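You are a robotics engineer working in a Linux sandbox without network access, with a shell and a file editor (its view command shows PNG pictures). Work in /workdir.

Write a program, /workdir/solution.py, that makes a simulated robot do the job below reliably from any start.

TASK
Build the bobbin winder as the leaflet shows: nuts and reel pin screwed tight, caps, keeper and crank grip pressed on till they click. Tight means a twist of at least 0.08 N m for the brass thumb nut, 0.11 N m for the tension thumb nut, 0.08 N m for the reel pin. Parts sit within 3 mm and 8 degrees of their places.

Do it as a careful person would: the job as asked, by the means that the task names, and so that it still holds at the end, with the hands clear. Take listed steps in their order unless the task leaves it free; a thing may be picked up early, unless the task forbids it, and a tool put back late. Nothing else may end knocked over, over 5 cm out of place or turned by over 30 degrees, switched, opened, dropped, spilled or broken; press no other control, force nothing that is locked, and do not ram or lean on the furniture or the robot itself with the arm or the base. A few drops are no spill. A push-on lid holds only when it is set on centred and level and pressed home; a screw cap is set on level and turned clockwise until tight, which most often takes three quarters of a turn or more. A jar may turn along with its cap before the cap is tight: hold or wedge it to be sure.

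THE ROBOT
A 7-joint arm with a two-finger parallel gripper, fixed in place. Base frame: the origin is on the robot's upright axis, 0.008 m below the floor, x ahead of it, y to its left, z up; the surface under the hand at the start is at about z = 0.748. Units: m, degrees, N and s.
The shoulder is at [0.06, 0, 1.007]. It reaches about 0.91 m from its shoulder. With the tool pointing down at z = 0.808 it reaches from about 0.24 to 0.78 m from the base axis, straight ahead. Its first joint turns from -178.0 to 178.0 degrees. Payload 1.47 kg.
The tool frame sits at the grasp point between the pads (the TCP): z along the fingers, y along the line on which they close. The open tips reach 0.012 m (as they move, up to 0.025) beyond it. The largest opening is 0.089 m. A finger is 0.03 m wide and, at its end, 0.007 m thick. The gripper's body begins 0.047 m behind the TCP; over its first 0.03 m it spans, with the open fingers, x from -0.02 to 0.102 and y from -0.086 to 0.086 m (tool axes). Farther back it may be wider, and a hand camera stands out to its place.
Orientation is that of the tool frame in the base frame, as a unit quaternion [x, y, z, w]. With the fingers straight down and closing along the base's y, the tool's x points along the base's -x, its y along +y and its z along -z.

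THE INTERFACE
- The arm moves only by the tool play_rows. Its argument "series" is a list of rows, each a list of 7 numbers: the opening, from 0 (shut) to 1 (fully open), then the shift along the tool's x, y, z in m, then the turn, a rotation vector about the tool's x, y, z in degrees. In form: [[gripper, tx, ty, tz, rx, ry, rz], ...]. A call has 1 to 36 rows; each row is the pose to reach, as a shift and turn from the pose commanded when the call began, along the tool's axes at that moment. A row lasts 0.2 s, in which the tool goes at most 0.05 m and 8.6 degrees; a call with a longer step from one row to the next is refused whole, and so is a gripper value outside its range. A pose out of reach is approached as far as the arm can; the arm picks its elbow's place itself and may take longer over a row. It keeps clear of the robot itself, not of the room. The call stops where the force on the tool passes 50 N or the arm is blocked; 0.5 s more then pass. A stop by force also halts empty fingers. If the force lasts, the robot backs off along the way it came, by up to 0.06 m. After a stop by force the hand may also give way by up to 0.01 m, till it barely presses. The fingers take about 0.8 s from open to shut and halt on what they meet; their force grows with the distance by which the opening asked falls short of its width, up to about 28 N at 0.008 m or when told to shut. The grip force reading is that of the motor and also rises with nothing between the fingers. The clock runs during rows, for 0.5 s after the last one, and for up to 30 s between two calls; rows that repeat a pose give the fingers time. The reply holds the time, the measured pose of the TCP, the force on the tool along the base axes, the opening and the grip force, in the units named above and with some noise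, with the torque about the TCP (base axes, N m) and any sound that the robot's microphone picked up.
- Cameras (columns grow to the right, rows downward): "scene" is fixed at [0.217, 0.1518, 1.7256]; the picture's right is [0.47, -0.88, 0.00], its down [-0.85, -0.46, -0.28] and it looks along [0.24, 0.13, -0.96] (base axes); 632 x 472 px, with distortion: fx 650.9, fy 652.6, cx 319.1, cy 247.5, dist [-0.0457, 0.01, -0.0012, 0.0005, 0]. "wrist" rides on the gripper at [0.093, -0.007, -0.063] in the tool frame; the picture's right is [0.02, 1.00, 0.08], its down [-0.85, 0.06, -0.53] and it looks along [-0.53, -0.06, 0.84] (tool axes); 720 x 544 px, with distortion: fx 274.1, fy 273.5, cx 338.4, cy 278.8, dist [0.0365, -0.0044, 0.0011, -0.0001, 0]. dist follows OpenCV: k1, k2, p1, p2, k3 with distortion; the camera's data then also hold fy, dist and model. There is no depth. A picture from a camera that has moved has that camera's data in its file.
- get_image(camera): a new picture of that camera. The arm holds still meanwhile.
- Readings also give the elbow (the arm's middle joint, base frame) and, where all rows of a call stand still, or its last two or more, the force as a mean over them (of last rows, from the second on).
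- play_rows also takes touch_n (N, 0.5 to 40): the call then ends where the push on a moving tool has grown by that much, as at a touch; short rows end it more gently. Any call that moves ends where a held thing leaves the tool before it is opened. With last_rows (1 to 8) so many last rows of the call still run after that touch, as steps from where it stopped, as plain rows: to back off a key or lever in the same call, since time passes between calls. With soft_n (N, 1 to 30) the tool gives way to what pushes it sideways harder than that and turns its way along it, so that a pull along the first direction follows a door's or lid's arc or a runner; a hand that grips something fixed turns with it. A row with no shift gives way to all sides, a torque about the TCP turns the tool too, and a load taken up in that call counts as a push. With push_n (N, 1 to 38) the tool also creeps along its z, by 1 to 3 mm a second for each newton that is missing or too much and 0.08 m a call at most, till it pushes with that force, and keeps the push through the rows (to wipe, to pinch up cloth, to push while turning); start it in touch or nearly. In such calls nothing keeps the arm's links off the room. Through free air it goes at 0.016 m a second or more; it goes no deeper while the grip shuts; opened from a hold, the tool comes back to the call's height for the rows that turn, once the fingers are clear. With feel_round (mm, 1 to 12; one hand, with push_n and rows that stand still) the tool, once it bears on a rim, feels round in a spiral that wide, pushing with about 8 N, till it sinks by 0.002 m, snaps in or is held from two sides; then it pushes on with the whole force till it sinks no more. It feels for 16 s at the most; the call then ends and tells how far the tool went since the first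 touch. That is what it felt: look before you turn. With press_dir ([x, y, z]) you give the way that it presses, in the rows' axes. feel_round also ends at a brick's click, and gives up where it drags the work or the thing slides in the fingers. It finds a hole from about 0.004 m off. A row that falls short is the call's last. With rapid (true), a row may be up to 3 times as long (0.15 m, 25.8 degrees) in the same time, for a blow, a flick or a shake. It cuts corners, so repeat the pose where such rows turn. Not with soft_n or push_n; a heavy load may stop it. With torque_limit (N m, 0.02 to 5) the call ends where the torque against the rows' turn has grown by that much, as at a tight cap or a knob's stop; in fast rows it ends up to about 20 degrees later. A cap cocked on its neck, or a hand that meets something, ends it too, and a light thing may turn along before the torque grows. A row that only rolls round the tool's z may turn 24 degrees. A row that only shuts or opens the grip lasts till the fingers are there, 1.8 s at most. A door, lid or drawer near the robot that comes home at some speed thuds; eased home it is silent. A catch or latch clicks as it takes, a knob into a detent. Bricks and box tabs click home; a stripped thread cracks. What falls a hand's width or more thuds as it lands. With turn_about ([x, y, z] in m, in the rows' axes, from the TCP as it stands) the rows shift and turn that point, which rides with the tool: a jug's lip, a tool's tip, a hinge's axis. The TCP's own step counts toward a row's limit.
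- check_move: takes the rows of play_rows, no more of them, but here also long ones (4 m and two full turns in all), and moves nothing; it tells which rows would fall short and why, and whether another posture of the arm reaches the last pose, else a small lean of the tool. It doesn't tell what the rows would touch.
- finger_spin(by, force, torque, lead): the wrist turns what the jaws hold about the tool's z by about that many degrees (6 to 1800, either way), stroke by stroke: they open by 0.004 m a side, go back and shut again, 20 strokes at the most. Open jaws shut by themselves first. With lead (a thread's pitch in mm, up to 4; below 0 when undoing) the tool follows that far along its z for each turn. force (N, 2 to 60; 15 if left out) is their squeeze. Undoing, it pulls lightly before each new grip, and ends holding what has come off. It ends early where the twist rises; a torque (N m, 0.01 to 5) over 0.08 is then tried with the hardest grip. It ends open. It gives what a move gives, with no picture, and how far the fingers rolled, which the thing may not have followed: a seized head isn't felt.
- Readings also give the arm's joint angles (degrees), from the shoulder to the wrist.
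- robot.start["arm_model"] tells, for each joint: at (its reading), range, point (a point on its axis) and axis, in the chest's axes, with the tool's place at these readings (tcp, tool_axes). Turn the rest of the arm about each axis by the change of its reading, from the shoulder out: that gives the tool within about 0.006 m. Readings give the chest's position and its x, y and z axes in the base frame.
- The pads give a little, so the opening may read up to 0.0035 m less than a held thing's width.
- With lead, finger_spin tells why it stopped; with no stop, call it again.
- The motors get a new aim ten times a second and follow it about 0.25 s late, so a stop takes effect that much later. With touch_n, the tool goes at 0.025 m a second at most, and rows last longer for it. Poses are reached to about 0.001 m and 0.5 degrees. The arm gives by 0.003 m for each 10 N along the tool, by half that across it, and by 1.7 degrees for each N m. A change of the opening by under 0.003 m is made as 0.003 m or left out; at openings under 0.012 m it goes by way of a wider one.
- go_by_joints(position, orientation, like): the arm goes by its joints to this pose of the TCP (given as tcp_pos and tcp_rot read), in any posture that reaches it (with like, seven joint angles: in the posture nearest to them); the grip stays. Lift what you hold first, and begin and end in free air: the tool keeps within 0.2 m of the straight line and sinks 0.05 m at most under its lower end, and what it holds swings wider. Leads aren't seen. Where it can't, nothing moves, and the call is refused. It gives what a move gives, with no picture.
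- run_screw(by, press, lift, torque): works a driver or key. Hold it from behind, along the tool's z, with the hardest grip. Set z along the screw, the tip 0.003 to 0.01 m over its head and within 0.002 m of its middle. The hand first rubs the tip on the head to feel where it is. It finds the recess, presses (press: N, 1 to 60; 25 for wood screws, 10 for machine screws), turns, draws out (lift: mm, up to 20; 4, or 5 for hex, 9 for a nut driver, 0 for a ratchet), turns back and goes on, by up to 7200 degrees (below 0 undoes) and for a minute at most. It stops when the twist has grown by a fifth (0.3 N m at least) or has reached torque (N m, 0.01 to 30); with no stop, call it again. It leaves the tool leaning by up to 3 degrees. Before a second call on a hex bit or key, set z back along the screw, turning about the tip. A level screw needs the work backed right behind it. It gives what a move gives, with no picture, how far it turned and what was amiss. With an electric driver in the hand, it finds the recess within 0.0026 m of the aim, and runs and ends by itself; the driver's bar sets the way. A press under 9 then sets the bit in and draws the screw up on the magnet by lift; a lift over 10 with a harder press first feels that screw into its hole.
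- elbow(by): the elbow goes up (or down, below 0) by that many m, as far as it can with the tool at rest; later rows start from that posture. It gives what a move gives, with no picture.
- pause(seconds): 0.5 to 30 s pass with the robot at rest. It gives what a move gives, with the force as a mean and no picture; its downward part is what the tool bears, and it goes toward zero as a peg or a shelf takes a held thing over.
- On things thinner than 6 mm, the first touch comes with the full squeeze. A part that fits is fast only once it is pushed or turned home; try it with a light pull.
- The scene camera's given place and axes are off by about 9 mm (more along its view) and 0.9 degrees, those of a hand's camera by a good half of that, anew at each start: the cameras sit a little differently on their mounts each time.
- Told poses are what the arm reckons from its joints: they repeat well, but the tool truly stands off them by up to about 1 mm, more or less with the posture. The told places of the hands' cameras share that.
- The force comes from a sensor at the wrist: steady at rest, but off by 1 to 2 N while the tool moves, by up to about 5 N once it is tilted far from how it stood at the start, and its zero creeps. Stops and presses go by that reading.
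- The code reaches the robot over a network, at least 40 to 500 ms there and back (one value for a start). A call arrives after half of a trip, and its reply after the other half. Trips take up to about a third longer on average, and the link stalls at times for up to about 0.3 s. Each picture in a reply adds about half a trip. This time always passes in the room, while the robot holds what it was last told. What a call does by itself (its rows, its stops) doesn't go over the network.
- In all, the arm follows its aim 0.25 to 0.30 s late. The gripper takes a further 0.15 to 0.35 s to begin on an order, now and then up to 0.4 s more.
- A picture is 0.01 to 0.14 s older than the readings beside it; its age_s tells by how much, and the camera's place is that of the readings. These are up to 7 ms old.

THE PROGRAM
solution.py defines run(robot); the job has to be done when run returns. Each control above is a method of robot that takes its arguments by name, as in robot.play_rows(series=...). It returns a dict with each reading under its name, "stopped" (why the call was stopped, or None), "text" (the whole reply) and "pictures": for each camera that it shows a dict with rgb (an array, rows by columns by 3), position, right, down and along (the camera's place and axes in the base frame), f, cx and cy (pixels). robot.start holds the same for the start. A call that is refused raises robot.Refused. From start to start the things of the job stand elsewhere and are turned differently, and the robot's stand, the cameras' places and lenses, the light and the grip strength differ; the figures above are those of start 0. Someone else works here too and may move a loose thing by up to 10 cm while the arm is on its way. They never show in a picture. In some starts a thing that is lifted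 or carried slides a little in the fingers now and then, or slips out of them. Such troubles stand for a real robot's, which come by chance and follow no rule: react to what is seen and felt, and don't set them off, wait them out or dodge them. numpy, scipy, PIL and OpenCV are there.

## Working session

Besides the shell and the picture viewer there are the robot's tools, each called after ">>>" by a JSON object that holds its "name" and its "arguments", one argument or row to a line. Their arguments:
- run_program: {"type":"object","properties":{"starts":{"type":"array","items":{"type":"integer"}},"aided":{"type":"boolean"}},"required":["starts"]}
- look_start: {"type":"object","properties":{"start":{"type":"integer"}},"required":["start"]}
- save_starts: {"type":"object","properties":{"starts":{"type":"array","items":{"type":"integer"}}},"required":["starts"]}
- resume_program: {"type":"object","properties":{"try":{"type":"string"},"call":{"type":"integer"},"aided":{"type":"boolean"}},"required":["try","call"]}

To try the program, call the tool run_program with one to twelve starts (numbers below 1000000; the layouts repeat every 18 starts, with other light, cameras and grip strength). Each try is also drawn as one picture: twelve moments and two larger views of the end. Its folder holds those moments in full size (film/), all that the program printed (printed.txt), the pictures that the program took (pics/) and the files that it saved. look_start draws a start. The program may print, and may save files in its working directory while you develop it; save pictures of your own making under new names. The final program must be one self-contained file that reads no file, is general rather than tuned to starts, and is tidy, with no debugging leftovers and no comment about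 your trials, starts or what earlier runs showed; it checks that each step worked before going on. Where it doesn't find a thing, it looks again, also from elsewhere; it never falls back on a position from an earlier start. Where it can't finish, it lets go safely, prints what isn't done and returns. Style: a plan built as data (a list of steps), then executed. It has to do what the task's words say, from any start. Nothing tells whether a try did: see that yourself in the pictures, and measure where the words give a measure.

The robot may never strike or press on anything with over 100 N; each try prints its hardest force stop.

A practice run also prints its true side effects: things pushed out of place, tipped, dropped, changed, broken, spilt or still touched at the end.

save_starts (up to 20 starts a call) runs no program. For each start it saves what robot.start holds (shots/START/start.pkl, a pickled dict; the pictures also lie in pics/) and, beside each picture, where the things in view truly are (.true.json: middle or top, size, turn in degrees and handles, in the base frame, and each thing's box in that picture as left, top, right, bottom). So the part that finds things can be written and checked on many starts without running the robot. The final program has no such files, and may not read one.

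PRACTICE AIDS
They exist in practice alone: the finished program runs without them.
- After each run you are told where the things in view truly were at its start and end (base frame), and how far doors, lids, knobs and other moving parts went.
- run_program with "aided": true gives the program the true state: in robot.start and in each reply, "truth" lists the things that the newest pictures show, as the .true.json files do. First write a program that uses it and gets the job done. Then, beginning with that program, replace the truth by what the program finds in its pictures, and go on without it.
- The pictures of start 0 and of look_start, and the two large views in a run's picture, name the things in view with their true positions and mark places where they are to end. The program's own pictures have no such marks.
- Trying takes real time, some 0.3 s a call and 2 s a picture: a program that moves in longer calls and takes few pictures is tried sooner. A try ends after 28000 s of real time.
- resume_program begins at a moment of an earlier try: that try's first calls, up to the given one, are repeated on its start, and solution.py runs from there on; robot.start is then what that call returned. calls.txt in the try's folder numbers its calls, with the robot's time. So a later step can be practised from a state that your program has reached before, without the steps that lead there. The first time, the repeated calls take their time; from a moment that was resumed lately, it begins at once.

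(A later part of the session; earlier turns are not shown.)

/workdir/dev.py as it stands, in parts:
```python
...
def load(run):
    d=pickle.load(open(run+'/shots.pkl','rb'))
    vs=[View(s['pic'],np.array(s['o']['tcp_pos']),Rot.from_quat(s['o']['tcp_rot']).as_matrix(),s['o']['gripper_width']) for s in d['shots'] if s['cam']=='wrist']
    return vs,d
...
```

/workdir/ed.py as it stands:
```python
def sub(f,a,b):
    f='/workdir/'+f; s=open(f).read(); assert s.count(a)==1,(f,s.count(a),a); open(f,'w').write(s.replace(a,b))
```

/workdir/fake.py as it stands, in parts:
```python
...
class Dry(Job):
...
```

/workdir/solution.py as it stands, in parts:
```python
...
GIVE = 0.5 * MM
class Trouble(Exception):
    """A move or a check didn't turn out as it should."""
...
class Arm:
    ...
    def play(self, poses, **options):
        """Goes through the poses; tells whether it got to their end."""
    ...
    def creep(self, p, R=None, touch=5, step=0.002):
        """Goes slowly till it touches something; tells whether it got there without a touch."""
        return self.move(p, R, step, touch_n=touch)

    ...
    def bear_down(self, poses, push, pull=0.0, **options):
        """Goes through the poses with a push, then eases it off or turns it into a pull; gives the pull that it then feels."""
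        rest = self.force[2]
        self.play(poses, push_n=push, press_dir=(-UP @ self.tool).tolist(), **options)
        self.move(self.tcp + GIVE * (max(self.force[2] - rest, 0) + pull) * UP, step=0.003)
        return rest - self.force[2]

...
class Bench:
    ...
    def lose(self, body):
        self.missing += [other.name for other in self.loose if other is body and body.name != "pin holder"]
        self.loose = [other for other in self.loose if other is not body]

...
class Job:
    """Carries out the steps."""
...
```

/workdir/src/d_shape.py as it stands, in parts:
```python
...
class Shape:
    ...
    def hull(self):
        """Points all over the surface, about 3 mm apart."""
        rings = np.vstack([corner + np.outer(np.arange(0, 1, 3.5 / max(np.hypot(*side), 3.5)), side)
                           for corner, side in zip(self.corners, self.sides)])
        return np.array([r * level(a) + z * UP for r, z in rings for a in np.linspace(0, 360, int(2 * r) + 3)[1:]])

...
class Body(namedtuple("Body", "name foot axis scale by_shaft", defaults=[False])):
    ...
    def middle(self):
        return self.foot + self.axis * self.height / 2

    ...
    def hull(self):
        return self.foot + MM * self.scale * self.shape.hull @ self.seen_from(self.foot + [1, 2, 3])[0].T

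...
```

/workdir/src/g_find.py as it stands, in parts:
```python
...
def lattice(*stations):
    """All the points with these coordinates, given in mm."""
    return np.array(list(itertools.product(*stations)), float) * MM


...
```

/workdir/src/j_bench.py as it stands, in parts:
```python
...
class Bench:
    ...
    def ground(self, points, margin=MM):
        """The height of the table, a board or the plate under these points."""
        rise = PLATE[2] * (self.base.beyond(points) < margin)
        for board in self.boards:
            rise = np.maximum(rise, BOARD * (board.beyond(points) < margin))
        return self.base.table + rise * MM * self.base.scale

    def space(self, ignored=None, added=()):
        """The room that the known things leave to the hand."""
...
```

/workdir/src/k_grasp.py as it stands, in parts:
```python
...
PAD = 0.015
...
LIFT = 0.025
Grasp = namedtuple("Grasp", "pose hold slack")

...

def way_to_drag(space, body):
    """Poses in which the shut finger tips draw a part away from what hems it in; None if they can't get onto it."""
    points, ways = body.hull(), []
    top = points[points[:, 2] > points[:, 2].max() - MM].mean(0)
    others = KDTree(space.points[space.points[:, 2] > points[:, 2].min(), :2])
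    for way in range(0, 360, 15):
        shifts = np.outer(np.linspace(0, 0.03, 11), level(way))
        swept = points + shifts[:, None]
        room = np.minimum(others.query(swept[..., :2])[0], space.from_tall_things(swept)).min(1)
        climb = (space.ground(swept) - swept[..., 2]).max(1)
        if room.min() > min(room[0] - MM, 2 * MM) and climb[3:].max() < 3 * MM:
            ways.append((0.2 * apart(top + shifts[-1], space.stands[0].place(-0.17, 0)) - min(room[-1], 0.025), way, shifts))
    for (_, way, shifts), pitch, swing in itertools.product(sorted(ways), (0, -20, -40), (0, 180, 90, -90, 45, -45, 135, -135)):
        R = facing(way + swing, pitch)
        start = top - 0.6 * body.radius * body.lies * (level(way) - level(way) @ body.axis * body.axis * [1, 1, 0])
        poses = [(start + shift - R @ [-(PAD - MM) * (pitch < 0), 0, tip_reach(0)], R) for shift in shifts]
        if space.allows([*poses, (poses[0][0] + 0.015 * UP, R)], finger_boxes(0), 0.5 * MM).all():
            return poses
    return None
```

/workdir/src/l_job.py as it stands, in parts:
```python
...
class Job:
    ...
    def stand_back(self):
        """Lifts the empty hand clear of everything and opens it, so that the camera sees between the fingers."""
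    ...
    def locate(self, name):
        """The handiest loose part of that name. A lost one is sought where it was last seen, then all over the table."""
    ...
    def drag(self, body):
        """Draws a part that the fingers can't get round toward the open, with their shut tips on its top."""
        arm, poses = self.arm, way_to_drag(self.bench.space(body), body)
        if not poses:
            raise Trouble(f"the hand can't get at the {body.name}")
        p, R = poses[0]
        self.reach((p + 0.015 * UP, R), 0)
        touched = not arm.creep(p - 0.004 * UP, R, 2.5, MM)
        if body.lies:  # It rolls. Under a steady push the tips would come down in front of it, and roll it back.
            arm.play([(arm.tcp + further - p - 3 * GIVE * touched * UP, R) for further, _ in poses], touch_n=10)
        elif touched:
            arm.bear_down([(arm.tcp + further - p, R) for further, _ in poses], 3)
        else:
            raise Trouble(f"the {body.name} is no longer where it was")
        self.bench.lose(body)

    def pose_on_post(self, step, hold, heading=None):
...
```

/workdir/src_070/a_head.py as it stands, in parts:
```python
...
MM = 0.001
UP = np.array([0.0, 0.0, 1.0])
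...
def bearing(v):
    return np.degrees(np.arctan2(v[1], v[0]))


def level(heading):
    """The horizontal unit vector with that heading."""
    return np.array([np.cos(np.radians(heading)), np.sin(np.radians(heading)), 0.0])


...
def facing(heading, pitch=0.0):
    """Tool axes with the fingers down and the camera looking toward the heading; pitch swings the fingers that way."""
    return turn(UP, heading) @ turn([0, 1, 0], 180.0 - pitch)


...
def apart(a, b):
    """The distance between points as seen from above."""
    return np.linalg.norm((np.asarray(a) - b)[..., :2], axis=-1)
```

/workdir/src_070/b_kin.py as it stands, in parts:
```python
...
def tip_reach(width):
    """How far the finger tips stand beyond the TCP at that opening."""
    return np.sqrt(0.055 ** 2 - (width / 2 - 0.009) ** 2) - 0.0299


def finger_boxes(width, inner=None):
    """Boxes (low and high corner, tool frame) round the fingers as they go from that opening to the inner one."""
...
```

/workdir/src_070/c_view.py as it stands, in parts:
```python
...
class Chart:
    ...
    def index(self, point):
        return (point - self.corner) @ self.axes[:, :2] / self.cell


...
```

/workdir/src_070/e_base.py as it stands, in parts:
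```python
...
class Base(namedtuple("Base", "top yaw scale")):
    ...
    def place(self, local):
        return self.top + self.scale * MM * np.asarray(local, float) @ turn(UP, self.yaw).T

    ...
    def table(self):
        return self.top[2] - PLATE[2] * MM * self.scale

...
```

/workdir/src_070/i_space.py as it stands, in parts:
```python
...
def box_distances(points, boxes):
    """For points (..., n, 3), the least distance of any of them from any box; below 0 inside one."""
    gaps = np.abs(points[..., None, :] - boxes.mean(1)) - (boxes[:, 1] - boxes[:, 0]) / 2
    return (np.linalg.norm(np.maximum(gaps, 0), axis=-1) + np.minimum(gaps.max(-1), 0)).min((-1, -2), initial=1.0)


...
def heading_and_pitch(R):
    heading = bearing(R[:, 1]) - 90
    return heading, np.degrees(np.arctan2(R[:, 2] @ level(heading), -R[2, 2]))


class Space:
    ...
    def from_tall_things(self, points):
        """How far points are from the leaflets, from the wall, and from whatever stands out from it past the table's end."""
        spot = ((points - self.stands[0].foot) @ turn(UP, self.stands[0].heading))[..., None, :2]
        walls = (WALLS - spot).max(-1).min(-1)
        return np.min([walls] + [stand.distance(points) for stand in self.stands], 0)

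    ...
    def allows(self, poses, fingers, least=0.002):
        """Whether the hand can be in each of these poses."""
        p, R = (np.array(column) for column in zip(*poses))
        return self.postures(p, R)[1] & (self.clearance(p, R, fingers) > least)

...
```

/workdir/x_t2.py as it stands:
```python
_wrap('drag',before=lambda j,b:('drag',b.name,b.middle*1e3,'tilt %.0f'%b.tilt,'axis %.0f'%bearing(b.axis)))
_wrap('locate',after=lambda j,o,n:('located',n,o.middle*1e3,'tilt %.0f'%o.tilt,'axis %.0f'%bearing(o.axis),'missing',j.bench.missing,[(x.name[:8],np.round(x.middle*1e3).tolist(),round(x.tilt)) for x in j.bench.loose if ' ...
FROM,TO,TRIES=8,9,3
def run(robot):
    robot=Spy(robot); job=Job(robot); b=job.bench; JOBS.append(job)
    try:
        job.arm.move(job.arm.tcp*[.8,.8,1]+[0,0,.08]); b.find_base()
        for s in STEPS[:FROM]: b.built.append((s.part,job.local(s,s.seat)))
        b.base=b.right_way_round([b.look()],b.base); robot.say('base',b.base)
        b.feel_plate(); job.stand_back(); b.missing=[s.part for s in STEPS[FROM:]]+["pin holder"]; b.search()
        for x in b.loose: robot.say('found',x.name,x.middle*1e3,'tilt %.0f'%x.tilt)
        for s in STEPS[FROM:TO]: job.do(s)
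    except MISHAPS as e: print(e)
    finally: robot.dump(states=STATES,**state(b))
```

>>> {"name": "resume_program", "arguments": {
  "try": "070_start3127",
  "call": 353
}}

```text
start 3127: the program ran to its end; ended at 1127 s after 134 calls; force stops 0; side effects: none; picture: runs/072_start3127/film.png
truly, at the start (base frame, m): winder base middle [0.504, 0.22, 0.758], turned -3.0 degrees; spacer collar middle [0.721, 0.519, 0.736], turned -40.0 degrees; spacer collar middle [0.611, 0.554, 0.736], turned -149.0 degrees; spacer collar middle [0.495, 0.322, 0.736], turned 103.0 degrees; hand wheel middle [0.491, 0.453, 0.752], turned -70.0 degrees; idler wheel middle [0.625, 0.364, 0.739], turned -59.0 degrees; spindle pulley middle [0.601, 0.435, 0.755], turned -151.0 degrees; bobbin middle [0.462, 0.36, 0.738], turned -7.0 degrees; tension disc middle [0.448, 0.067, 0.747], turned -94.0 degrees; tension disc middle [0.447, -0.003, 0.747], turned -73.0 degrees; tension spring middle [0.648, 0.244, 0.738], turned -13.0 degrees; felt washer middle [0.566, -0.005, 0.747], turned -74.0 degrees; thread reel middle [0.748, -0.019, 0.756], turned 126.0 degrees; brass thumb nut middle [0.569, 0.328, 0.738], turned -43.0 degrees; crank grip middle [0.661, 0.177, 0.739], turned -15.0 degrees; idler cap middle [0.447, 0.525, 0.744], turned 12.0 degrees
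truly, at the end (base frame, m): winder base middle [0.504, 0.22, 0.758], turned -3.0 degrees; spacer collar middle [0.513, 0.22, 0.75], turned -127.0 degrees; hand wheel middle [0.431, 0.224, 0.768], turned -1.0 degrees; idler wheel middle [0.484, 0.221, 0.762], turned -123.0 degrees; spindle pulley middle [0.513, 0.22, 0.771], turned 30.0 degrees; bobbin middle [0.462, 0.36, 0.738], turned -7.0 degrees; tension disc middle [0.447, -0.003, 0.747], turned -73.0 degrees; tension spring middle [0.648, 0.244, 0.738], turned -13.0 degrees; thread reel middle [0.748, -0.019, 0.756], turned 126.0 degrees; brass thumb nut middle [0.432, 0.224, 0.781], turned -22.0 degrees; crank grip middle [0.455, 0.223, 0.778], turned -1.0 degrees; idler cap middle [0.484, 0.221, 0.776], turned -12.0 degrees; bobbin keeper middle [0.433, 0.152, 0.739], turned 56.0 degrees; reel pin middle [0.633, 0.064, 0.778], turned -91.0 degrees; reel cap middle [0.581, 0.141, 0.738], turned 66.0 degrees; winder parts board middle [0.511, 0.031, 0.741], turned -91.0 degrees
```

```bash
cd /workdir && cp sol_070.py solution.py; r=runs/072_start3127; cat $r/printed.txt; grep -A6 '^# drag' $r/log.txt | sed 's/joints allow.*//' | cut -c1-230; grep '^# [ltT]' $r/log.txt | cut -c1-150
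```

```text
# drag crank grip [667.95 127.25 739.68] tilt 87 axis -99
61 t978 r113 play_rows {'series': (2, [1.0, -0.0001, 0.0, -0.0169, 0.0, 0.0, 0.0])} [0.451, 0.2291, 0.857] h-270 p0 F [0.2, -0.1, 0.3] T [0.02, 0.03, 0.0] w 0.0888 0.0 J13,6,17 
62 t980 r114 play_rows {'series': (2, [0.0, 0.0, 0.0, 0.0, 0.0, 0.0, 0.0])} [0.4511, 0.2291, 0.8568] h-270 p0 F [0.3, -0.2, 0.3] T [0.03, 0.04, 0.0] w 0.0 19.6 J13,6,17 mean force: [0.14, -0.07, 0.29] 
63 t984 r116 play_rows {'series': (14, [0.0, 0.1026, -0.216, 0.0666, 15.5678, 38.1816, -42.8278])} [0.6679, 0.1268, 0.7906] h-225 p-40 F [0.8, 0.2, 0.0] T [-0.01, 0.08, -0.07] w 0.0 19.5 J18,36,2 
64 t989 r118 play_rows {'series': (21, [0.0, -0.0137, -0.0007, 0.0147, 0.127, -0.0473, -0.0059]), 'touch_n': 2.5} [0.6671, 0.1277, 0.7746] h-225 p-40 F [0.2, -0.1, 0.8] T [0.0, 0.05, -0.03] w 0.0 19.9 J17,38,3 
65 t992 r121 play_rows {'series': (11, [0.0, -0.024, -0.0, -0.0181, 0.117, 0.0733, 0.1498]), 'touch_n': 10} [0.6454, 0.149, 0.7726] h-225 p-40 F [0.6, 0.1, 0.1] T [0.0, 0.07, -0.05] w 0.0 19.6 J20,36,4 
66 t994 r122 play_rows {'series': (8, [0.0, 0.0543, -0.0, -0.0647, 0.0, 0.0, 0.0])} [0.6453, 0.1496, 0.8572] h-225 p-40 F [0.7, 0.4, 0.3] T [-0.02, 0.09, -0.08] w 0.0 19.4 J18,27,6 
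# located crank grip [667.95 127.25 739.68] tilt 87 axis -99 missing [] [('reel pin', [632.0, 64.0, 777.0], 0)]
# located crank grip [662.29 128.82 740.19] tilt 88 axis -105 missing [] [('reel pin', [632.0, 64.0, 777.0], 0)]
# take crank grip 0 [] hold [-19.09   0.    30.68] [68. 20.]
# located crank grip [551.14 241.24 759.96] tilt 0 axis 0 missing [] [('reel pin', [632.0, 64.0, 777.0], 0)]
# take crank grip 0 [] hold [ 0.    0.   31.22] [-250.    0.]
# left 0.52
```

```bash
cd /workdir && cat > x_t3.py <<'EOF'
TRIES=1
Job.rearrange=Job.drag
EOF
cat src/*.py x_log.py x_run.py x_t2.py x_t3.py > solution.py
```

```text
(no output)
```

>>> {"name": "resume_program", "arguments": {
  "try": "070_start3127",
  "call": 353
}}

```text
start 3127: the program ran to its end; ended at 1196 s after 146 calls; force stops 0; side effects: bw grip is still touched; picture: runs/073_start3127/film.png
truly, at the start (base frame, m): winder base middle [0.504, 0.22, 0.758], turned -3.0 degrees; spacer collar middle [0.721, 0.519, 0.736], turned -40.0 degrees; spacer collar middle [0.611, 0.554, 0.736], turned -149.0 degrees; spacer collar middle [0.495, 0.322, 0.736], turned 103.0 degrees; hand wheel middle [0.491, 0.453, 0.752], turned -70.0 degrees; idler wheel middle [0.625, 0.364, 0.739], turned -59.0 degrees; spindle pulley middle [0.601, 0.435, 0.755], turned -151.0 degrees; bobbin middle [0.462, 0.36, 0.738], turned -7.0 degrees; tension disc middle [0.448, 0.067, 0.747], turned -94.0 degrees; tension disc middle [0.447, -0.003, 0.747], turned -73.0 degrees; tension spring middle [0.648, 0.244, 0.738], turned -13.0 degrees; felt washer middle [0.566, -0.005, 0.747], turned -74.0 degrees; thread reel middle [0.748, -0.019, 0.756], turned 126.0 degrees; brass thumb nut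 middle [0.569, 0.328, 0.738], turned -43.0 degrees; crank grip middle [0.661, 0.177, 0.739], turned -15.0 degrees; idler cap middle [0.447, 0.525, 0.744], turned 12.0 degrees
truly, at the end (base frame, m): winder base middle [0.504, 0.22, 0.758], turned -3.0 degrees; hand wheel middle [0.432, 0.224, 0.768], turned -5.0 degrees; idler wheel middle [0.484, 0.221, 0.762], turned -123.0 degrees; spindle pulley middle [0.513, 0.22, 0.771], turned 30.0 degrees; bobbin middle [0.462, 0.36, 0.738], turned -7.0 degrees; tension disc middle [0.448, 0.067, 0.747], turned -94.0 degrees; tension disc middle [0.447, -0.003, 0.747], turned -73.0 degrees; tension spring middle [0.648, 0.244, 0.738], turned -13.0 degrees; felt washer middle [0.566, -0.005, 0.747], turned -74.0 degrees; thread reel middle [0.748, -0.019, 0.756], turned 126.0 degrees; brass thumb nut middle [0.432, 0.224, 0.781], turned -22.0 degrees; crank grip middle [0.639, 0.161, 0.741], turned 144.0 degrees; idler cap middle [0.484, 0.221, 0.776], turned -12.0 degrees; bobbin keeper middle [0.433, 0.152, 0.739], turned 56.0 degrees; tension thumb nut middle [0.644, 0.002, 0.744], turned -120.0 degrees; reel pin middle [0.633, 0.064, 0.778], turned -91.0 degrees
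crank grip: the crank grip could not be stood up
the crank grip could not be fitted
```

```bash
cd /workdir && cp sol_070.py solution.py; r=runs/073_start3127; cat $r/printed.txt; grep "^# [lT]\|touch_n': 2.5\|touch_n': 10" $r/log.txt | sed 's/joints allow.*//; s/play_rows.*)//; s/missing.*//; s/ T .*//' | cut -c1-150
```

```text
crank grip: the crank grip could not be stood up
the crank grip could not be fitted
# located crank grip [668.02 127.47 739.86] tilt 88 axis -99 
64 t989 r118 , 'touch_n': 2.5} [0.6677, 0.1297, 0.7742] h-225 p-40 F [0.3, 0.2, 0.9]
65 t992 r120 , 'touch_n': 10} [0.6459, 0.1509, 0.7722] h-225 p-40 F [0.4, 0.2, 0.0]
# located crank grip [661.9  137.24 740.74] tilt 85 axis -102 
84 t1041 r158 , 'touch_n': 2.5} [0.6652, 0.1347, 0.774] h-105 p-20 F [-0.1, -0.1, 0.9]
85 t1044 r161 , 'touch_n': 10} [0.6503, 0.1617, 0.7744] h-105 p-20 F [0.0, 0.5, 3.7]
# located crank grip [635.21 152.38 739.65] tilt 90 axis -115 
105 t1092 r197 , 'touch_n': 2.5} [0.6353, 0.152, 0.7705] h60 p-0 F [0.3, -0.1, 0.7]
106 t1095 r199 , 'touch_n': 10} [0.6505, 0.179, 0.7701] h60 p0 F [-0.9, -0.5, 4.3]
# located crank grip [637.37 157.88 739.59] tilt 88 axis -121 
125 t1143 r234 , 'touch_n': 2.5} [0.6355, 0.156, 0.7705] h60 p-0 F [0.2, -0.2, 0.7]
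126 t1146 r237 , 'touch_n': 10} [0.6504, 0.1825, 0.7698] h60 p-0 F [-0.6, -0.1, 2.9]
# located crank grip [636.72 159.67 739.94] tilt 87 axis -122 
145 t1193 r270 , 'touch_n': 2.5} [0.6348, 0.1558, 0.7706] h60 p-0 F [0.4, 0.0, 0.9]
146 t1196 r272 , 'touch_n': 10} [0.6489, 0.1829, 0.7703] h60 p0 F [-0.7, -0.5, 3.2]
# TROUBLE the crank grip could not be stood up
```

```bash
cd /workdir && python3 - <<'EOF'
s=open('src/k_grasp.py').read()
s=s[:s.index('def way_to_drag')]+'''def ways_out(space, body):
    """The headings in which a part can be slid away from what hems it in, the best first."""
    points, costs = body.hull(), {}
    others = KDTree(space.points[space.points[:, 2] > points[:, 2].min(), :2])
    for way in range(0, 360, 15):
        swept = points + np.outer(STROKE, level(way))[:, None]
        room = np.minimum(others.query(swept[..., :2])[0], space.from_tall_things(swept)).min(1)
        climb = (space.ground(swept) - swept[..., 2]).max(1)
        if room.min() > min(room[0] - MM, 2 * MM) and climb[3:].max() < 3 * MM:
            costs[way] = 0.2 * apart(swept[-1].mean(0), space.stands[0].place(-0.17, 0)) - min(room[-1], 0.025)
    return sorted(costs, key=costs.get)


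def lowest_tip(R):
    """The way from the TCP to the middle of the lowest part of the shut finger tips."""
    return R @ [-(PAD - MM) * (R[2, 0] > 0.1), 0, tip_reach(0)]


def from_behind(space, body, way, R):
    """Where the TCP begins a stroke with the finger tips on the ground behind a part; None if the ground is uneven."""
    points = body.hull()
    line = np.r_[body.middle[:2], points[:, 2].min()] - lowest_tip(R) + np.outer(np.arange(-0.1, 0.01, 2 * MM), level(way))
    gaps = box_distances((np.vstack([points, points - 0.007 * UP]) - line[:, None]) @ R, finger_boxes(0))
    start = line[np.argmax(gaps < 1.5 * MM) - 1]
    tips = start + np.outer(STROKE, level(way))[:, None] + lattice((-15, 15), (-7, 7), [tip_reach(0) / MM]) @ R.T
    above = (tips[..., 2] - space.ground(tips, 3 * MM)).min(1)
    return start if gaps[0] > 1.5 * MM and np.abs(above).max() < 2.5 * MM else None


def from_above(space, body, way, R):
    """Where the TCP begins a stroke with the finger tips on top of a part; None if it lies and can't roll that way."""
    points, along = body.hull(), level(way) @ body.axis
    start = points[points[:, 2] > points[:, 2].max() - MM].mean(0) - lowest_tip(R)
    if body.lies:
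        return start - 0.6 * body.radius * (level(way) - along * body.axis) * [1, 1, 0] if abs(along) < 0.8 else None
    return start


def way_to_drag(space, body):
    """Poses in which the shut finger tips move a part away from what hems it in; None if they can't get at it."""
    ways = ways_out(space, body)
    choices = [(hold, way) for some in (ways[:8], ways[8:]) for hold in (from_behind, from_above) for way in some]
    for (hold, way), pitch, swing in itertools.product(choices, (0, -20, -40), (90, -90, 0, 180, 45, -45, 135, -135)):
        R = facing(way + swing, pitch)
        start = hold(space, body, way, R) if hold is from_above or swing % 90 == 0 else None
        if start is not None:
            poses = [(start + length * level(way), R) for length in STROKE]
            if space.allows([*poses, (start + 0.015 * UP, R)], finger_boxes(0), 0.5 * MM).all():
                return poses
    return None
'''
s=s.replace('''Grasp = namedtuple''','''# The stations of a stroke that slides a part over the table.
STROKE = np.linspace(0, 0.03, 11)
Grasp = namedtuple''')
open('src/k_grasp.py','w').write(s)
EOF
cat > t93.py <<'EOF'
from fake import *
import fake
d=pickle.load(open('runs/072_start3127/shots.pkl','rb')); w=d['states'][0]
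j=Dry(w); b=j.bench
for g in b.loose:
    t=time.time(); P=way_to_drag(b.space(g),g)
    if not P: print(g.name,None,time.time()-t); continue
    p,R=P[0]; print(g.name,np.round(heading_and_pitch(R)),'way',round(bearing(P[-1][0]-p)),(p+lowest_tip(R)-g.middle)*1e3,'%.1fs'%(time.time()-t))
EOF
python3 t93.py
```

```text
crank grip [-225.  -40.] way 135 [ 3.15 -2.77  7.16] 4.2s
bobbin [-150.    0.] way -60 [-12.    20.78  -6.  ] 0.1s
bobbin keeper [75.  0.] way -15 [-21.25   5.69  -6.67] 0.1s
tension disc [-225.    0.] way 45 [0.   0.   1.21] 1.0s
tension disc [-195.    0.] way 75 [ 0.   -0.    1.21] 1.0s
tension spring [0. 0.] way 90 [  0.   -20.    -6.05] 0.1s
tension thumb nut [60.  0.] way 150 [ 22.52 -13.    -5.64] 0.2s
reel pin [-240.    0.] way 120 [ 13.   -22.52 -39.18] 0.2s
felt washer [-255.    0.] way 105 [ 0.   -0.    1.89] 2.2s
thread reel [-195.  -40.] way 75 [-13.98 -52.16 -24.  ] 7.7s
reel cap [-75.   0.] way -165 [23.18  6.21 -6.15] 0.1s
```

```bash
cd /workdir && python3 - <<'EOF'
from ed import sub
sub('src/l_job.py','''        touched = not arm.creep(p - 0.004 * UP, R, 2.5, MM)
        if body.lies:  # It rolls. Under a steady push the tips would come down in front of it, and roll it back.
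            arm.play([(arm.tcp + further - p - 3 * GIVE * touched * UP, R) for further, _ in poses], touch_n=10)
        elif touched:
            arm.bear_down([(arm.tcp + further - p, R) for further, _ in poses], 3)
        else:
            raise Trouble(f"the {body.name} is no longer where it was")
        self.bench.lose(body)
''','''        push = 0 if arm.creep(p - 0.004 * UP, R, 2.5, MM) else 3
        arm.play([(arm.tcp + further - p - push * GIVE * UP, R) for further, _ in poses], touch_n=10)
        self.bench.lose(body)
''')
sub('src/l_job.py','''"""Draws a part that the fingers can't get round toward the open, with their shut tips on its top."""''','''"""Moves a part that the fingers can't get round toward the open, with a level stroke of their shut tips."""''')
EOF
cat > x_t3.py <<'EOF'
def _do2(job,step):
    for n in ('bobbin','tension spring','reel cap','tension thumb nut','crank grip','crank grip','crank grip'):
        try: job.drag(job.locate(n)); job.locate(n)
        except Trouble as e: print(n,e)
    job.stand_back()
Job.do=_do2
EOF
cat src/*.py x_log.py x_run.py x_t2.py x_t3.py > solution.py
```

```text
(no output)
```

>>> {"name": "resume_program", "arguments": {
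  "try": "070_start3127",
  "call": 353
}}

```text
start 3127: the program ran to its end; ended at 1261 s after 181 calls; force stops 0; side effects: none; picture: runs/074_start3127/film.png
truly, at the start (base frame, m): winder base middle [0.504, 0.22, 0.758], turned -3.0 degrees; spacer collar middle [0.721, 0.519, 0.736], turned -40.0 degrees; spacer collar middle [0.611, 0.554, 0.736], turned -149.0 degrees; spacer collar middle [0.495, 0.322, 0.736], turned 103.0 degrees; hand wheel middle [0.491, 0.453, 0.752], turned -70.0 degrees; idler wheel middle [0.625, 0.364, 0.739], turned -59.0 degrees; spindle pulley middle [0.601, 0.435, 0.755], turned -151.0 degrees; bobbin middle [0.462, 0.36, 0.738], turned -7.0 degrees; tension disc middle [0.448, 0.067, 0.747], turned -94.0 degrees; tension disc middle [0.447, -0.003, 0.747], turned -73.0 degrees; tension spring middle [0.648, 0.244, 0.738], turned -13.0 degrees; felt washer middle [0.566, -0.005, 0.747], turned -74.0 degrees; thread reel middle [0.748, -0.019, 0.756], turned 126.0 degrees; brass thumb nut middle [0.569, 0.328, 0.738], turned -43.0 degrees; crank grip middle [0.661, 0.177, 0.739], turned -15.0 degrees; idler cap middle [0.447, 0.525, 0.744], turned 12.0 degrees
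truly, at the end (base frame, m): winder base middle [0.504, 0.22, 0.758], turned -3.0 degrees; spacer collar middle [0.513, 0.22, 0.75], turned -127.0 degrees; hand wheel middle [0.432, 0.224, 0.768], turned -5.0 degrees; idler wheel middle [0.484, 0.221, 0.762], turned -123.0 degrees; spindle pulley middle [0.513, 0.22, 0.771], turned 30.0 degrees; bobbin middle [0.476, 0.332, 0.738], turned -15.0 degrees; tension disc middle [0.446, 0.067, 0.747], turned -94.0 degrees; tension disc middle [0.446, -0.002, 0.747], turned -73.0 degrees; tension spring middle [0.648, 0.274, 0.738], turned -23.0 degrees; felt washer middle [0.565, -0.004, 0.747], turned -74.0 degrees; thread reel middle [0.748, -0.019, 0.756], turned 126.0 degrees; brass thumb nut middle [0.432, 0.224, 0.781], turned -22.0 degrees; crank grip middle [0.648, 0.163, 0.739], turned -15.0 degrees; idler cap middle [0.484, 0.221, 0.776], turned -12.0 degrees; bobbin keeper middle [0.433, 0.152, 0.739], turned 56.0 degrees; tension thumb nut middle [0.617, 0.018, 0.744], turned -123.0 degrees
```

```bash
cd /workdir && cp sol_070.py solution.py; r=runs/074_start3127; cat $r/printed.txt; grep "^# [lT]\|touch_n': 2.5\|touch_n': 10" $r/log.txt | sed 's/joints allow.*//; s/play_rows.*)//; s/missing.*//; s/ T .*//' | cut -c1-150
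```

```text
# located bobbin [461.25 359.78 738.22] tilt 0 axis 0 
57 t973 r107 , 'touch_n': 2.5} [0.4496, 0.3807, 0.7564] h-150 p0 F [0.1, -0.4, 0.7]
58 t976 r110 , 'touch_n': 10} [0.464, 0.3559, 0.7563] h-150 p0 F [-1.6, 1.5, 4.6]
# located bobbin [475.47 332.04 738.22] tilt 0 axis 0 
# located tension spring [647.96 243.81 738.27] tilt 0 axis 0 
73 t1006 r128 , 'touch_n': 2.5} [0.6478, 0.2238, 0.7565] h0 p0 F [-0.1, 0.0, 0.5]
74 t1009 r131 , 'touch_n': 10} [0.6477, 0.2535, 0.7566] h0 p0 F [-0.4, -2.0, 3.6]
# located tension spring [648.18 273.52 738.27] tilt 0 axis 0 
# located reel cap [580.62 140.86 738.37] tilt 0 axis 0 
89 t1037 r148 , 'touch_n': 2.5} [0.6033, 0.1472, 0.7564] h-75 p0 F [0.0, -0.1, 0.6]
90 t1040 r151 , 'touch_n': 10} [0.5747, 0.1398, 0.7562] h-75 p0 F [1.6, 0.4, 2.7]
# located reel cap [548.92 131.25 738.37] tilt 0 axis 0 
# located tension thumb nut [644.04   2.39 743.5 ] tilt 0 axis 0 
105 t1075 r175 , 'touch_n': 2.5} [0.666, -0.0107, 0.7625] h60 p-0 F [0.2, 0.1, 0.6]
106 t1078 r191 , 'touch_n': 10} [0.6415, 0.0035, 0.7623] h60 p-0 F [2.4, -1.4, 5.2]
# located tension thumb nut [616.43  17.8  743.5 ] tilt 0 axis 0 
# located crank grip [667.93 127.72 739.33] tilt 88 axis -98 
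122 t1112 r218 , 'touch_n': 2.5} [0.6686, 0.1299, 0.7743] h-225 p-40 F [0.2, 0.2, 0.9]
123 t1115 r220 , 'touch_n': 10} [0.647, 0.1515, 0.7723] h-225 p-40 F [0.4, 0.0, -0.1]
# located crank grip [658.09 131.88 739.78] tilt 87 axis -107 
# located crank grip [658.09 131.88 739.78] tilt 87 axis -107 
142 t1162 r253 , 'touch_n': 2.5} [0.6702, 0.1115, 0.7602] h-240 p-40 F [0.3, 0.1, 0.5]
143 t1165 r255 , 'touch_n': 10} [0.6566, 0.1368, 0.7615] h-240 p-40 F [1.8, -1.9, 4.6]
# located crank grip [646.5  152.09 739.37] tilt 89 axis -114 
# located crank grip [646.5  152.09 739.37] tilt 89 axis -114 
164 t1223 r295 , 'touch_n': 2.5} [0.6399, 0.1247, 0.7564] h-15 p-0 F [0.4, -0.1, 0.5]
165 t1225 r296 , 'touch_n': 10} [0.643, 0.1348, 0.7565] h-15 p0 F [1.1, 1.0, 2.0]
# located crank grip [647.55 162.88 739.58] tilt 89 axis -105 
```

```bash
cd /workdir && python3 - <<'EOF'
from ed import sub
sub('src/k_grasp.py','''def from_above(space, body, way, R):''','''def from_above(body, way, R):''')
sub('src/k_grasp.py','''    choices = [(hold, way) for some in (ways[:8], ways[8:]) for hold in (from_behind, from_above) for way in some]
    for (hold, way), pitch, swing in itertools.product(choices, (0, -20, -40), (90, -90, 0, 180, 45, -45, 135, -135)):
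        R = facing(way + swing, pitch)
        start = hold(space, body, way, R) if hold is from_above or swing % 90 == 0 else None
        if start is not None:
            poses = [(start + length * level(way), R) for length in STROKE]
            if space.allows([*poses, (start + 0.015 * UP, R)], finger_boxes(0), 0.5 * MM).all():
                return poses
    return None
''','''    manners = [(partial(from_behind, space), (90, -90, 0, 180)), (from_above, (0, 180, 90, -90, 45, -45, 135, -135))]
    for some_ways, (start_of, swings) in itertools.product((ways[:8], ways[8:]), manners):
        for way, pitch, swing in itertools.product(some_ways, (0, -20, -40), swings):
            R = facing(way + swing, pitch)
            start = start_of(body, way, R)
            if start is not None:
                poses = [(start + length * level(way), R) for length in STROKE]
                if space.allows([*poses, (start + 0.015 * UP, R)], finger_boxes(0), 0.5 * MM).all():
                    return poses
    return None
''')
EOF
python3 t93.py; cat src/*.py > solution.py; python3 -m py_compile solution.py; python3 -m pyflakes solution.py 2>&1 | head; awk 'length>128' solution.py; diff sol_070.py solution.py; cp solution.py sol_075.py; cp -r src src_075
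```

```text
crank grip [-225.  -40.] way 135 [ 3.15 -2.77  7.16] 4.0s
bobbin [-150.    0.] way -60 [-12.    20.78  -6.  ] 0.1s
bobbin keeper [75.  0.] way -15 [-21.25   5.69  -6.67] 0.1s
tension disc [45.  0.] way 45 [0.   0.   1.21] 0.9s
tension disc [75.  0.] way 75 [ 0.   -0.    1.21] 0.9s
tension spring [0. 0.] way 90 [  0.   -20.    -6.05] 0.1s
tension thumb nut [60.  0.] way 150 [ 22.52 -13.    -5.64] 0.1s
reel pin [-240.    0.] way 120 [ 13.   -22.52 -39.18] 0.2s
felt washer [-255.    0.] way 105 [ 0.   -0.    1.89] 2.0s
thread reel [-195.  -40.] way 75 [-13.98 -52.16 -24.  ] 7.8s
reel cap [-75.   0.] way -165 [23.18  6.21 -6.15] 0.1s
python3.13: No module named pyflakes
458a459,462
>     @property
>     def lies(self):
>         return 45 < self.tilt < 135
> 
981a986,995
> def signs_of_board(profile):
>     """Along a line of colours and grain: above 0 where a board begins and below 0 where one ends.
> 
>     A board is much like the table, only lighter; that tells its edges from those of the mat and of the table itself."""
>     sharp, soft, broad = (ndimage.gaussian_filter1d(profile, blur, axis=0, order=1) for blur in (1.2, 3, 8))
>     onset = np.clip(15 * broad[:, 3], -0.4, 0.4)
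>     lighter = ramp(np.min(np.sign(onset) * unit([sharp[:, :3], soft[:, :3]]).sum(-1), 0), 0.0, 1.2)
>     return (0.25 + 0.75 * lighter) * onset * np.sqrt(np.linalg.norm(sharp[:, :3], axis=1))
> 
> 
992c1006
<         offsets = np.moveaxis(np.mgrid[-190:191, -95:96], 0, -1)
---
>         offsets = np.moveaxis(np.mgrid[-190:191, -115:116], 0, -1)
997,1001c1011,1014
<             for profile, sizes in ((np.median(patch[:, 45:-45], 1), (260, 325)), (np.median(patch[65:-65], 0), (112, 145))):
<                 step = np.sqrt(np.linalg.norm(ndimage.gaussian_filter1d(profile, 1.2, axis=0, order=1), axis=1))
<                 onset = np.clip(15 * ndimage.gaussian_filter1d(profile[:, 3], 8, order=1), -0.4, 0.4)
<                 pairs = np.tril(np.triu((step * onset)[:, None] - step * onset, sizes[0]), sizes[1])
<                 sides.append(np.array(np.unravel_index(pairs.argmax(), pairs.shape)) - len(step) // 2)
---
>             for profile, sizes in ((np.median(patch[:, 70:-70], 1), (260, 325)), (np.median(patch[65:-65], 0), (112, 145))):
>                 signs = signs_of_board(profile)
>                 pairs = np.tril(np.triu(signs[:, None] - signs, sizes[0]), sizes[1])
>                 sides.append(np.array(np.unravel_index(pairs.argmax(), pairs.shape)) - len(signs) // 2)
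1052c1065
<     lying_grip = cap.name == "crank grip" and 45 < cap.tilt < 135
---
>     lying_grip = cap.name == "crank grip" and cap.lies
1451a1465
>         self.vanished = []  # Parts that are no longer seen, but may still be in the way.
1473c1487
<         for body in [*self.assembly(), *self.loose, *self.pedestals, *added]:
---
>         for body in [*self.assembly(), *self.loose, *self.vanished, *self.pedestals, *added]:
1693a1708
>                 self.vanished.append(body)
1698a1714
>         self.vanished = [body for body in self.vanished if body.name in self.missing and self.unclaimed(body.middle)]
1734a1751,1752
> # The stations of a stroke that slides a part over the table.
> STROKE = np.linspace(0, 0.03, 11)
1860,1863c1878,1880
< def way_to_drag(space, body):
<     """Poses in which the shut finger tips draw a part away from what hems it in; None if they can't get onto it."""
<     points, ways = body.hull(), []
<     top = points[points[:, 2] > points[:, 2].max() - MM].mean(0)
---
> def ways_out(space, body):
>     """The headings in which a part can be slid away from what hems it in, the best first."""
>     points, costs = body.hull(), {}
1866,1867c1883
<         shifts = np.outer(np.linspace(0, 0.03, 11), level(way))
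<         swept = points + shifts[:, None]
---
>         swept = points + np.outer(STROKE, level(way))[:, None]
1871,1876c1887,1927
<             ways.append((0.2 * apart(top + shifts[-1], space.stands[0].place(-0.17, 0)) - min(room[-1], 0.025), way, shifts))
<     for (_, way, shifts), pitch, swing in itertools.product(sorted(ways), (0, -20, -40), (0, 180, 90, -90, 45, -45, 135, -135)):
<         R = facing(way + swing, pitch)
<         poses = [(top + shift - R @ [-(PAD - MM) * (pitch < 0), 0, tip_reach(0)], R) for shift in shifts]
<         if space.allows([*poses, (poses[0][0] + 0.015 * UP, R)], finger_boxes(0), 0.5 * MM).all():
<             return poses
---
>             costs[way] = 0.2 * apart(swept[-1].mean(0), space.stands[0].place(-0.17, 0)) - min(room[-1], 0.025)
>     return sorted(costs, key=costs.get)
> 
> 
> def lowest_tip(R):
>     """The way from the TCP to the middle of the lowest part of the shut finger tips."""
>     return R @ [-(PAD - MM) * (R[2, 0] > 0.1), 0, tip_reach(0)]
> 
> 
> def from_behind(space, body, way, R):
>     """Where the TCP begins a stroke with the finger tips on the ground behind a part; None if the ground is uneven."""
>     points = body.hull()
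>     line = np.r_[body.middle[:2], points[:, 2].min()] - lowest_tip(R) + np.outer(np.arange(-0.1, 0.01, 2 * MM), level(way))
>     gaps = box_distances((np.vstack([points, points - 0.007 * UP]) - line[:, None]) @ R, finger_boxes(0))
>     start = line[np.argmax(gaps < 1.5 * MM) - 1]
>     tips = start + np.outer(STROKE, level(way))[:, None] + lattice((-15, 15), (-7, 7), [tip_reach(0) / MM]) @ R.T
>     above = (tips[..., 2] - space.ground(tips, 3 * MM)).min(1)
>     return start if gaps[0] > 1.5 * MM and np.abs(above).max() < 2.5 * MM else None
> 
> 
> def from_above(body, way, R):
>     """Where the TCP begins a stroke with the finger tips on top of a part; None if it lies and can't roll that way."""
>     points, along = body.hull(), level(way) @ body.axis
>     start = points[points[:, 2] > points[:, 2].max() - MM].mean(0) - lowest_tip(R)
>     if body.lies:
>         return start - 0.6 * body.radius * (level(way) - along * body.axis) * [1, 1, 0] if abs(along) < 0.8 else None
>     return start
> 
> 
> def way_to_drag(space, body):
>     """Poses in which the shut finger tips move a part away from what hems it in; None if they can't get at it."""
>     ways = ways_out(space, body)
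>     manners = [(partial(from_behind, space), (90, -90, 0, 180)), (from_above, (0, 180, 90, -90, 45, -45, 135, -135))]
>     for some_ways, (start_of, swings) in itertools.product((ways[:8], ways[8:]), manners):
>         for way, pitch, swing in itertools.product(some_ways, (0, -20, -40), swings):
>             R = facing(way + swing, pitch)
>             start = start_of(body, way, R)
>             if start is not None:
>                 poses = [(start + length * level(way), R) for length in STROKE]
>                 if space.allows([*poses, (start + 0.015 * UP, R)], finger_boxes(0), 0.5 * MM).all():
>                     return poses
2090c2141
<         """Draws a part that the fingers can't get round toward the open, with their shut tips on its top."""
---
>         """Moves a part that the fingers can't get round toward the open, with a level stroke of their shut tips."""
2096,2098c2147,2148
<         if arm.creep(p - 0.004 * UP, R, 2.5, MM):
<             raise Trouble(f"the {body.name} is no longer where it was")
<         arm.bear_down([(arm.tcp + further - p, R) for further, _ in poses], 3)
---
>         push = 0 if arm.creep(p - 0.004 * UP, R, 2.5, MM) else 3
>         arm.play([(arm.tcp + further - p - push * GIVE * UP, R) for further, _ in poses], touch_n=10)
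```

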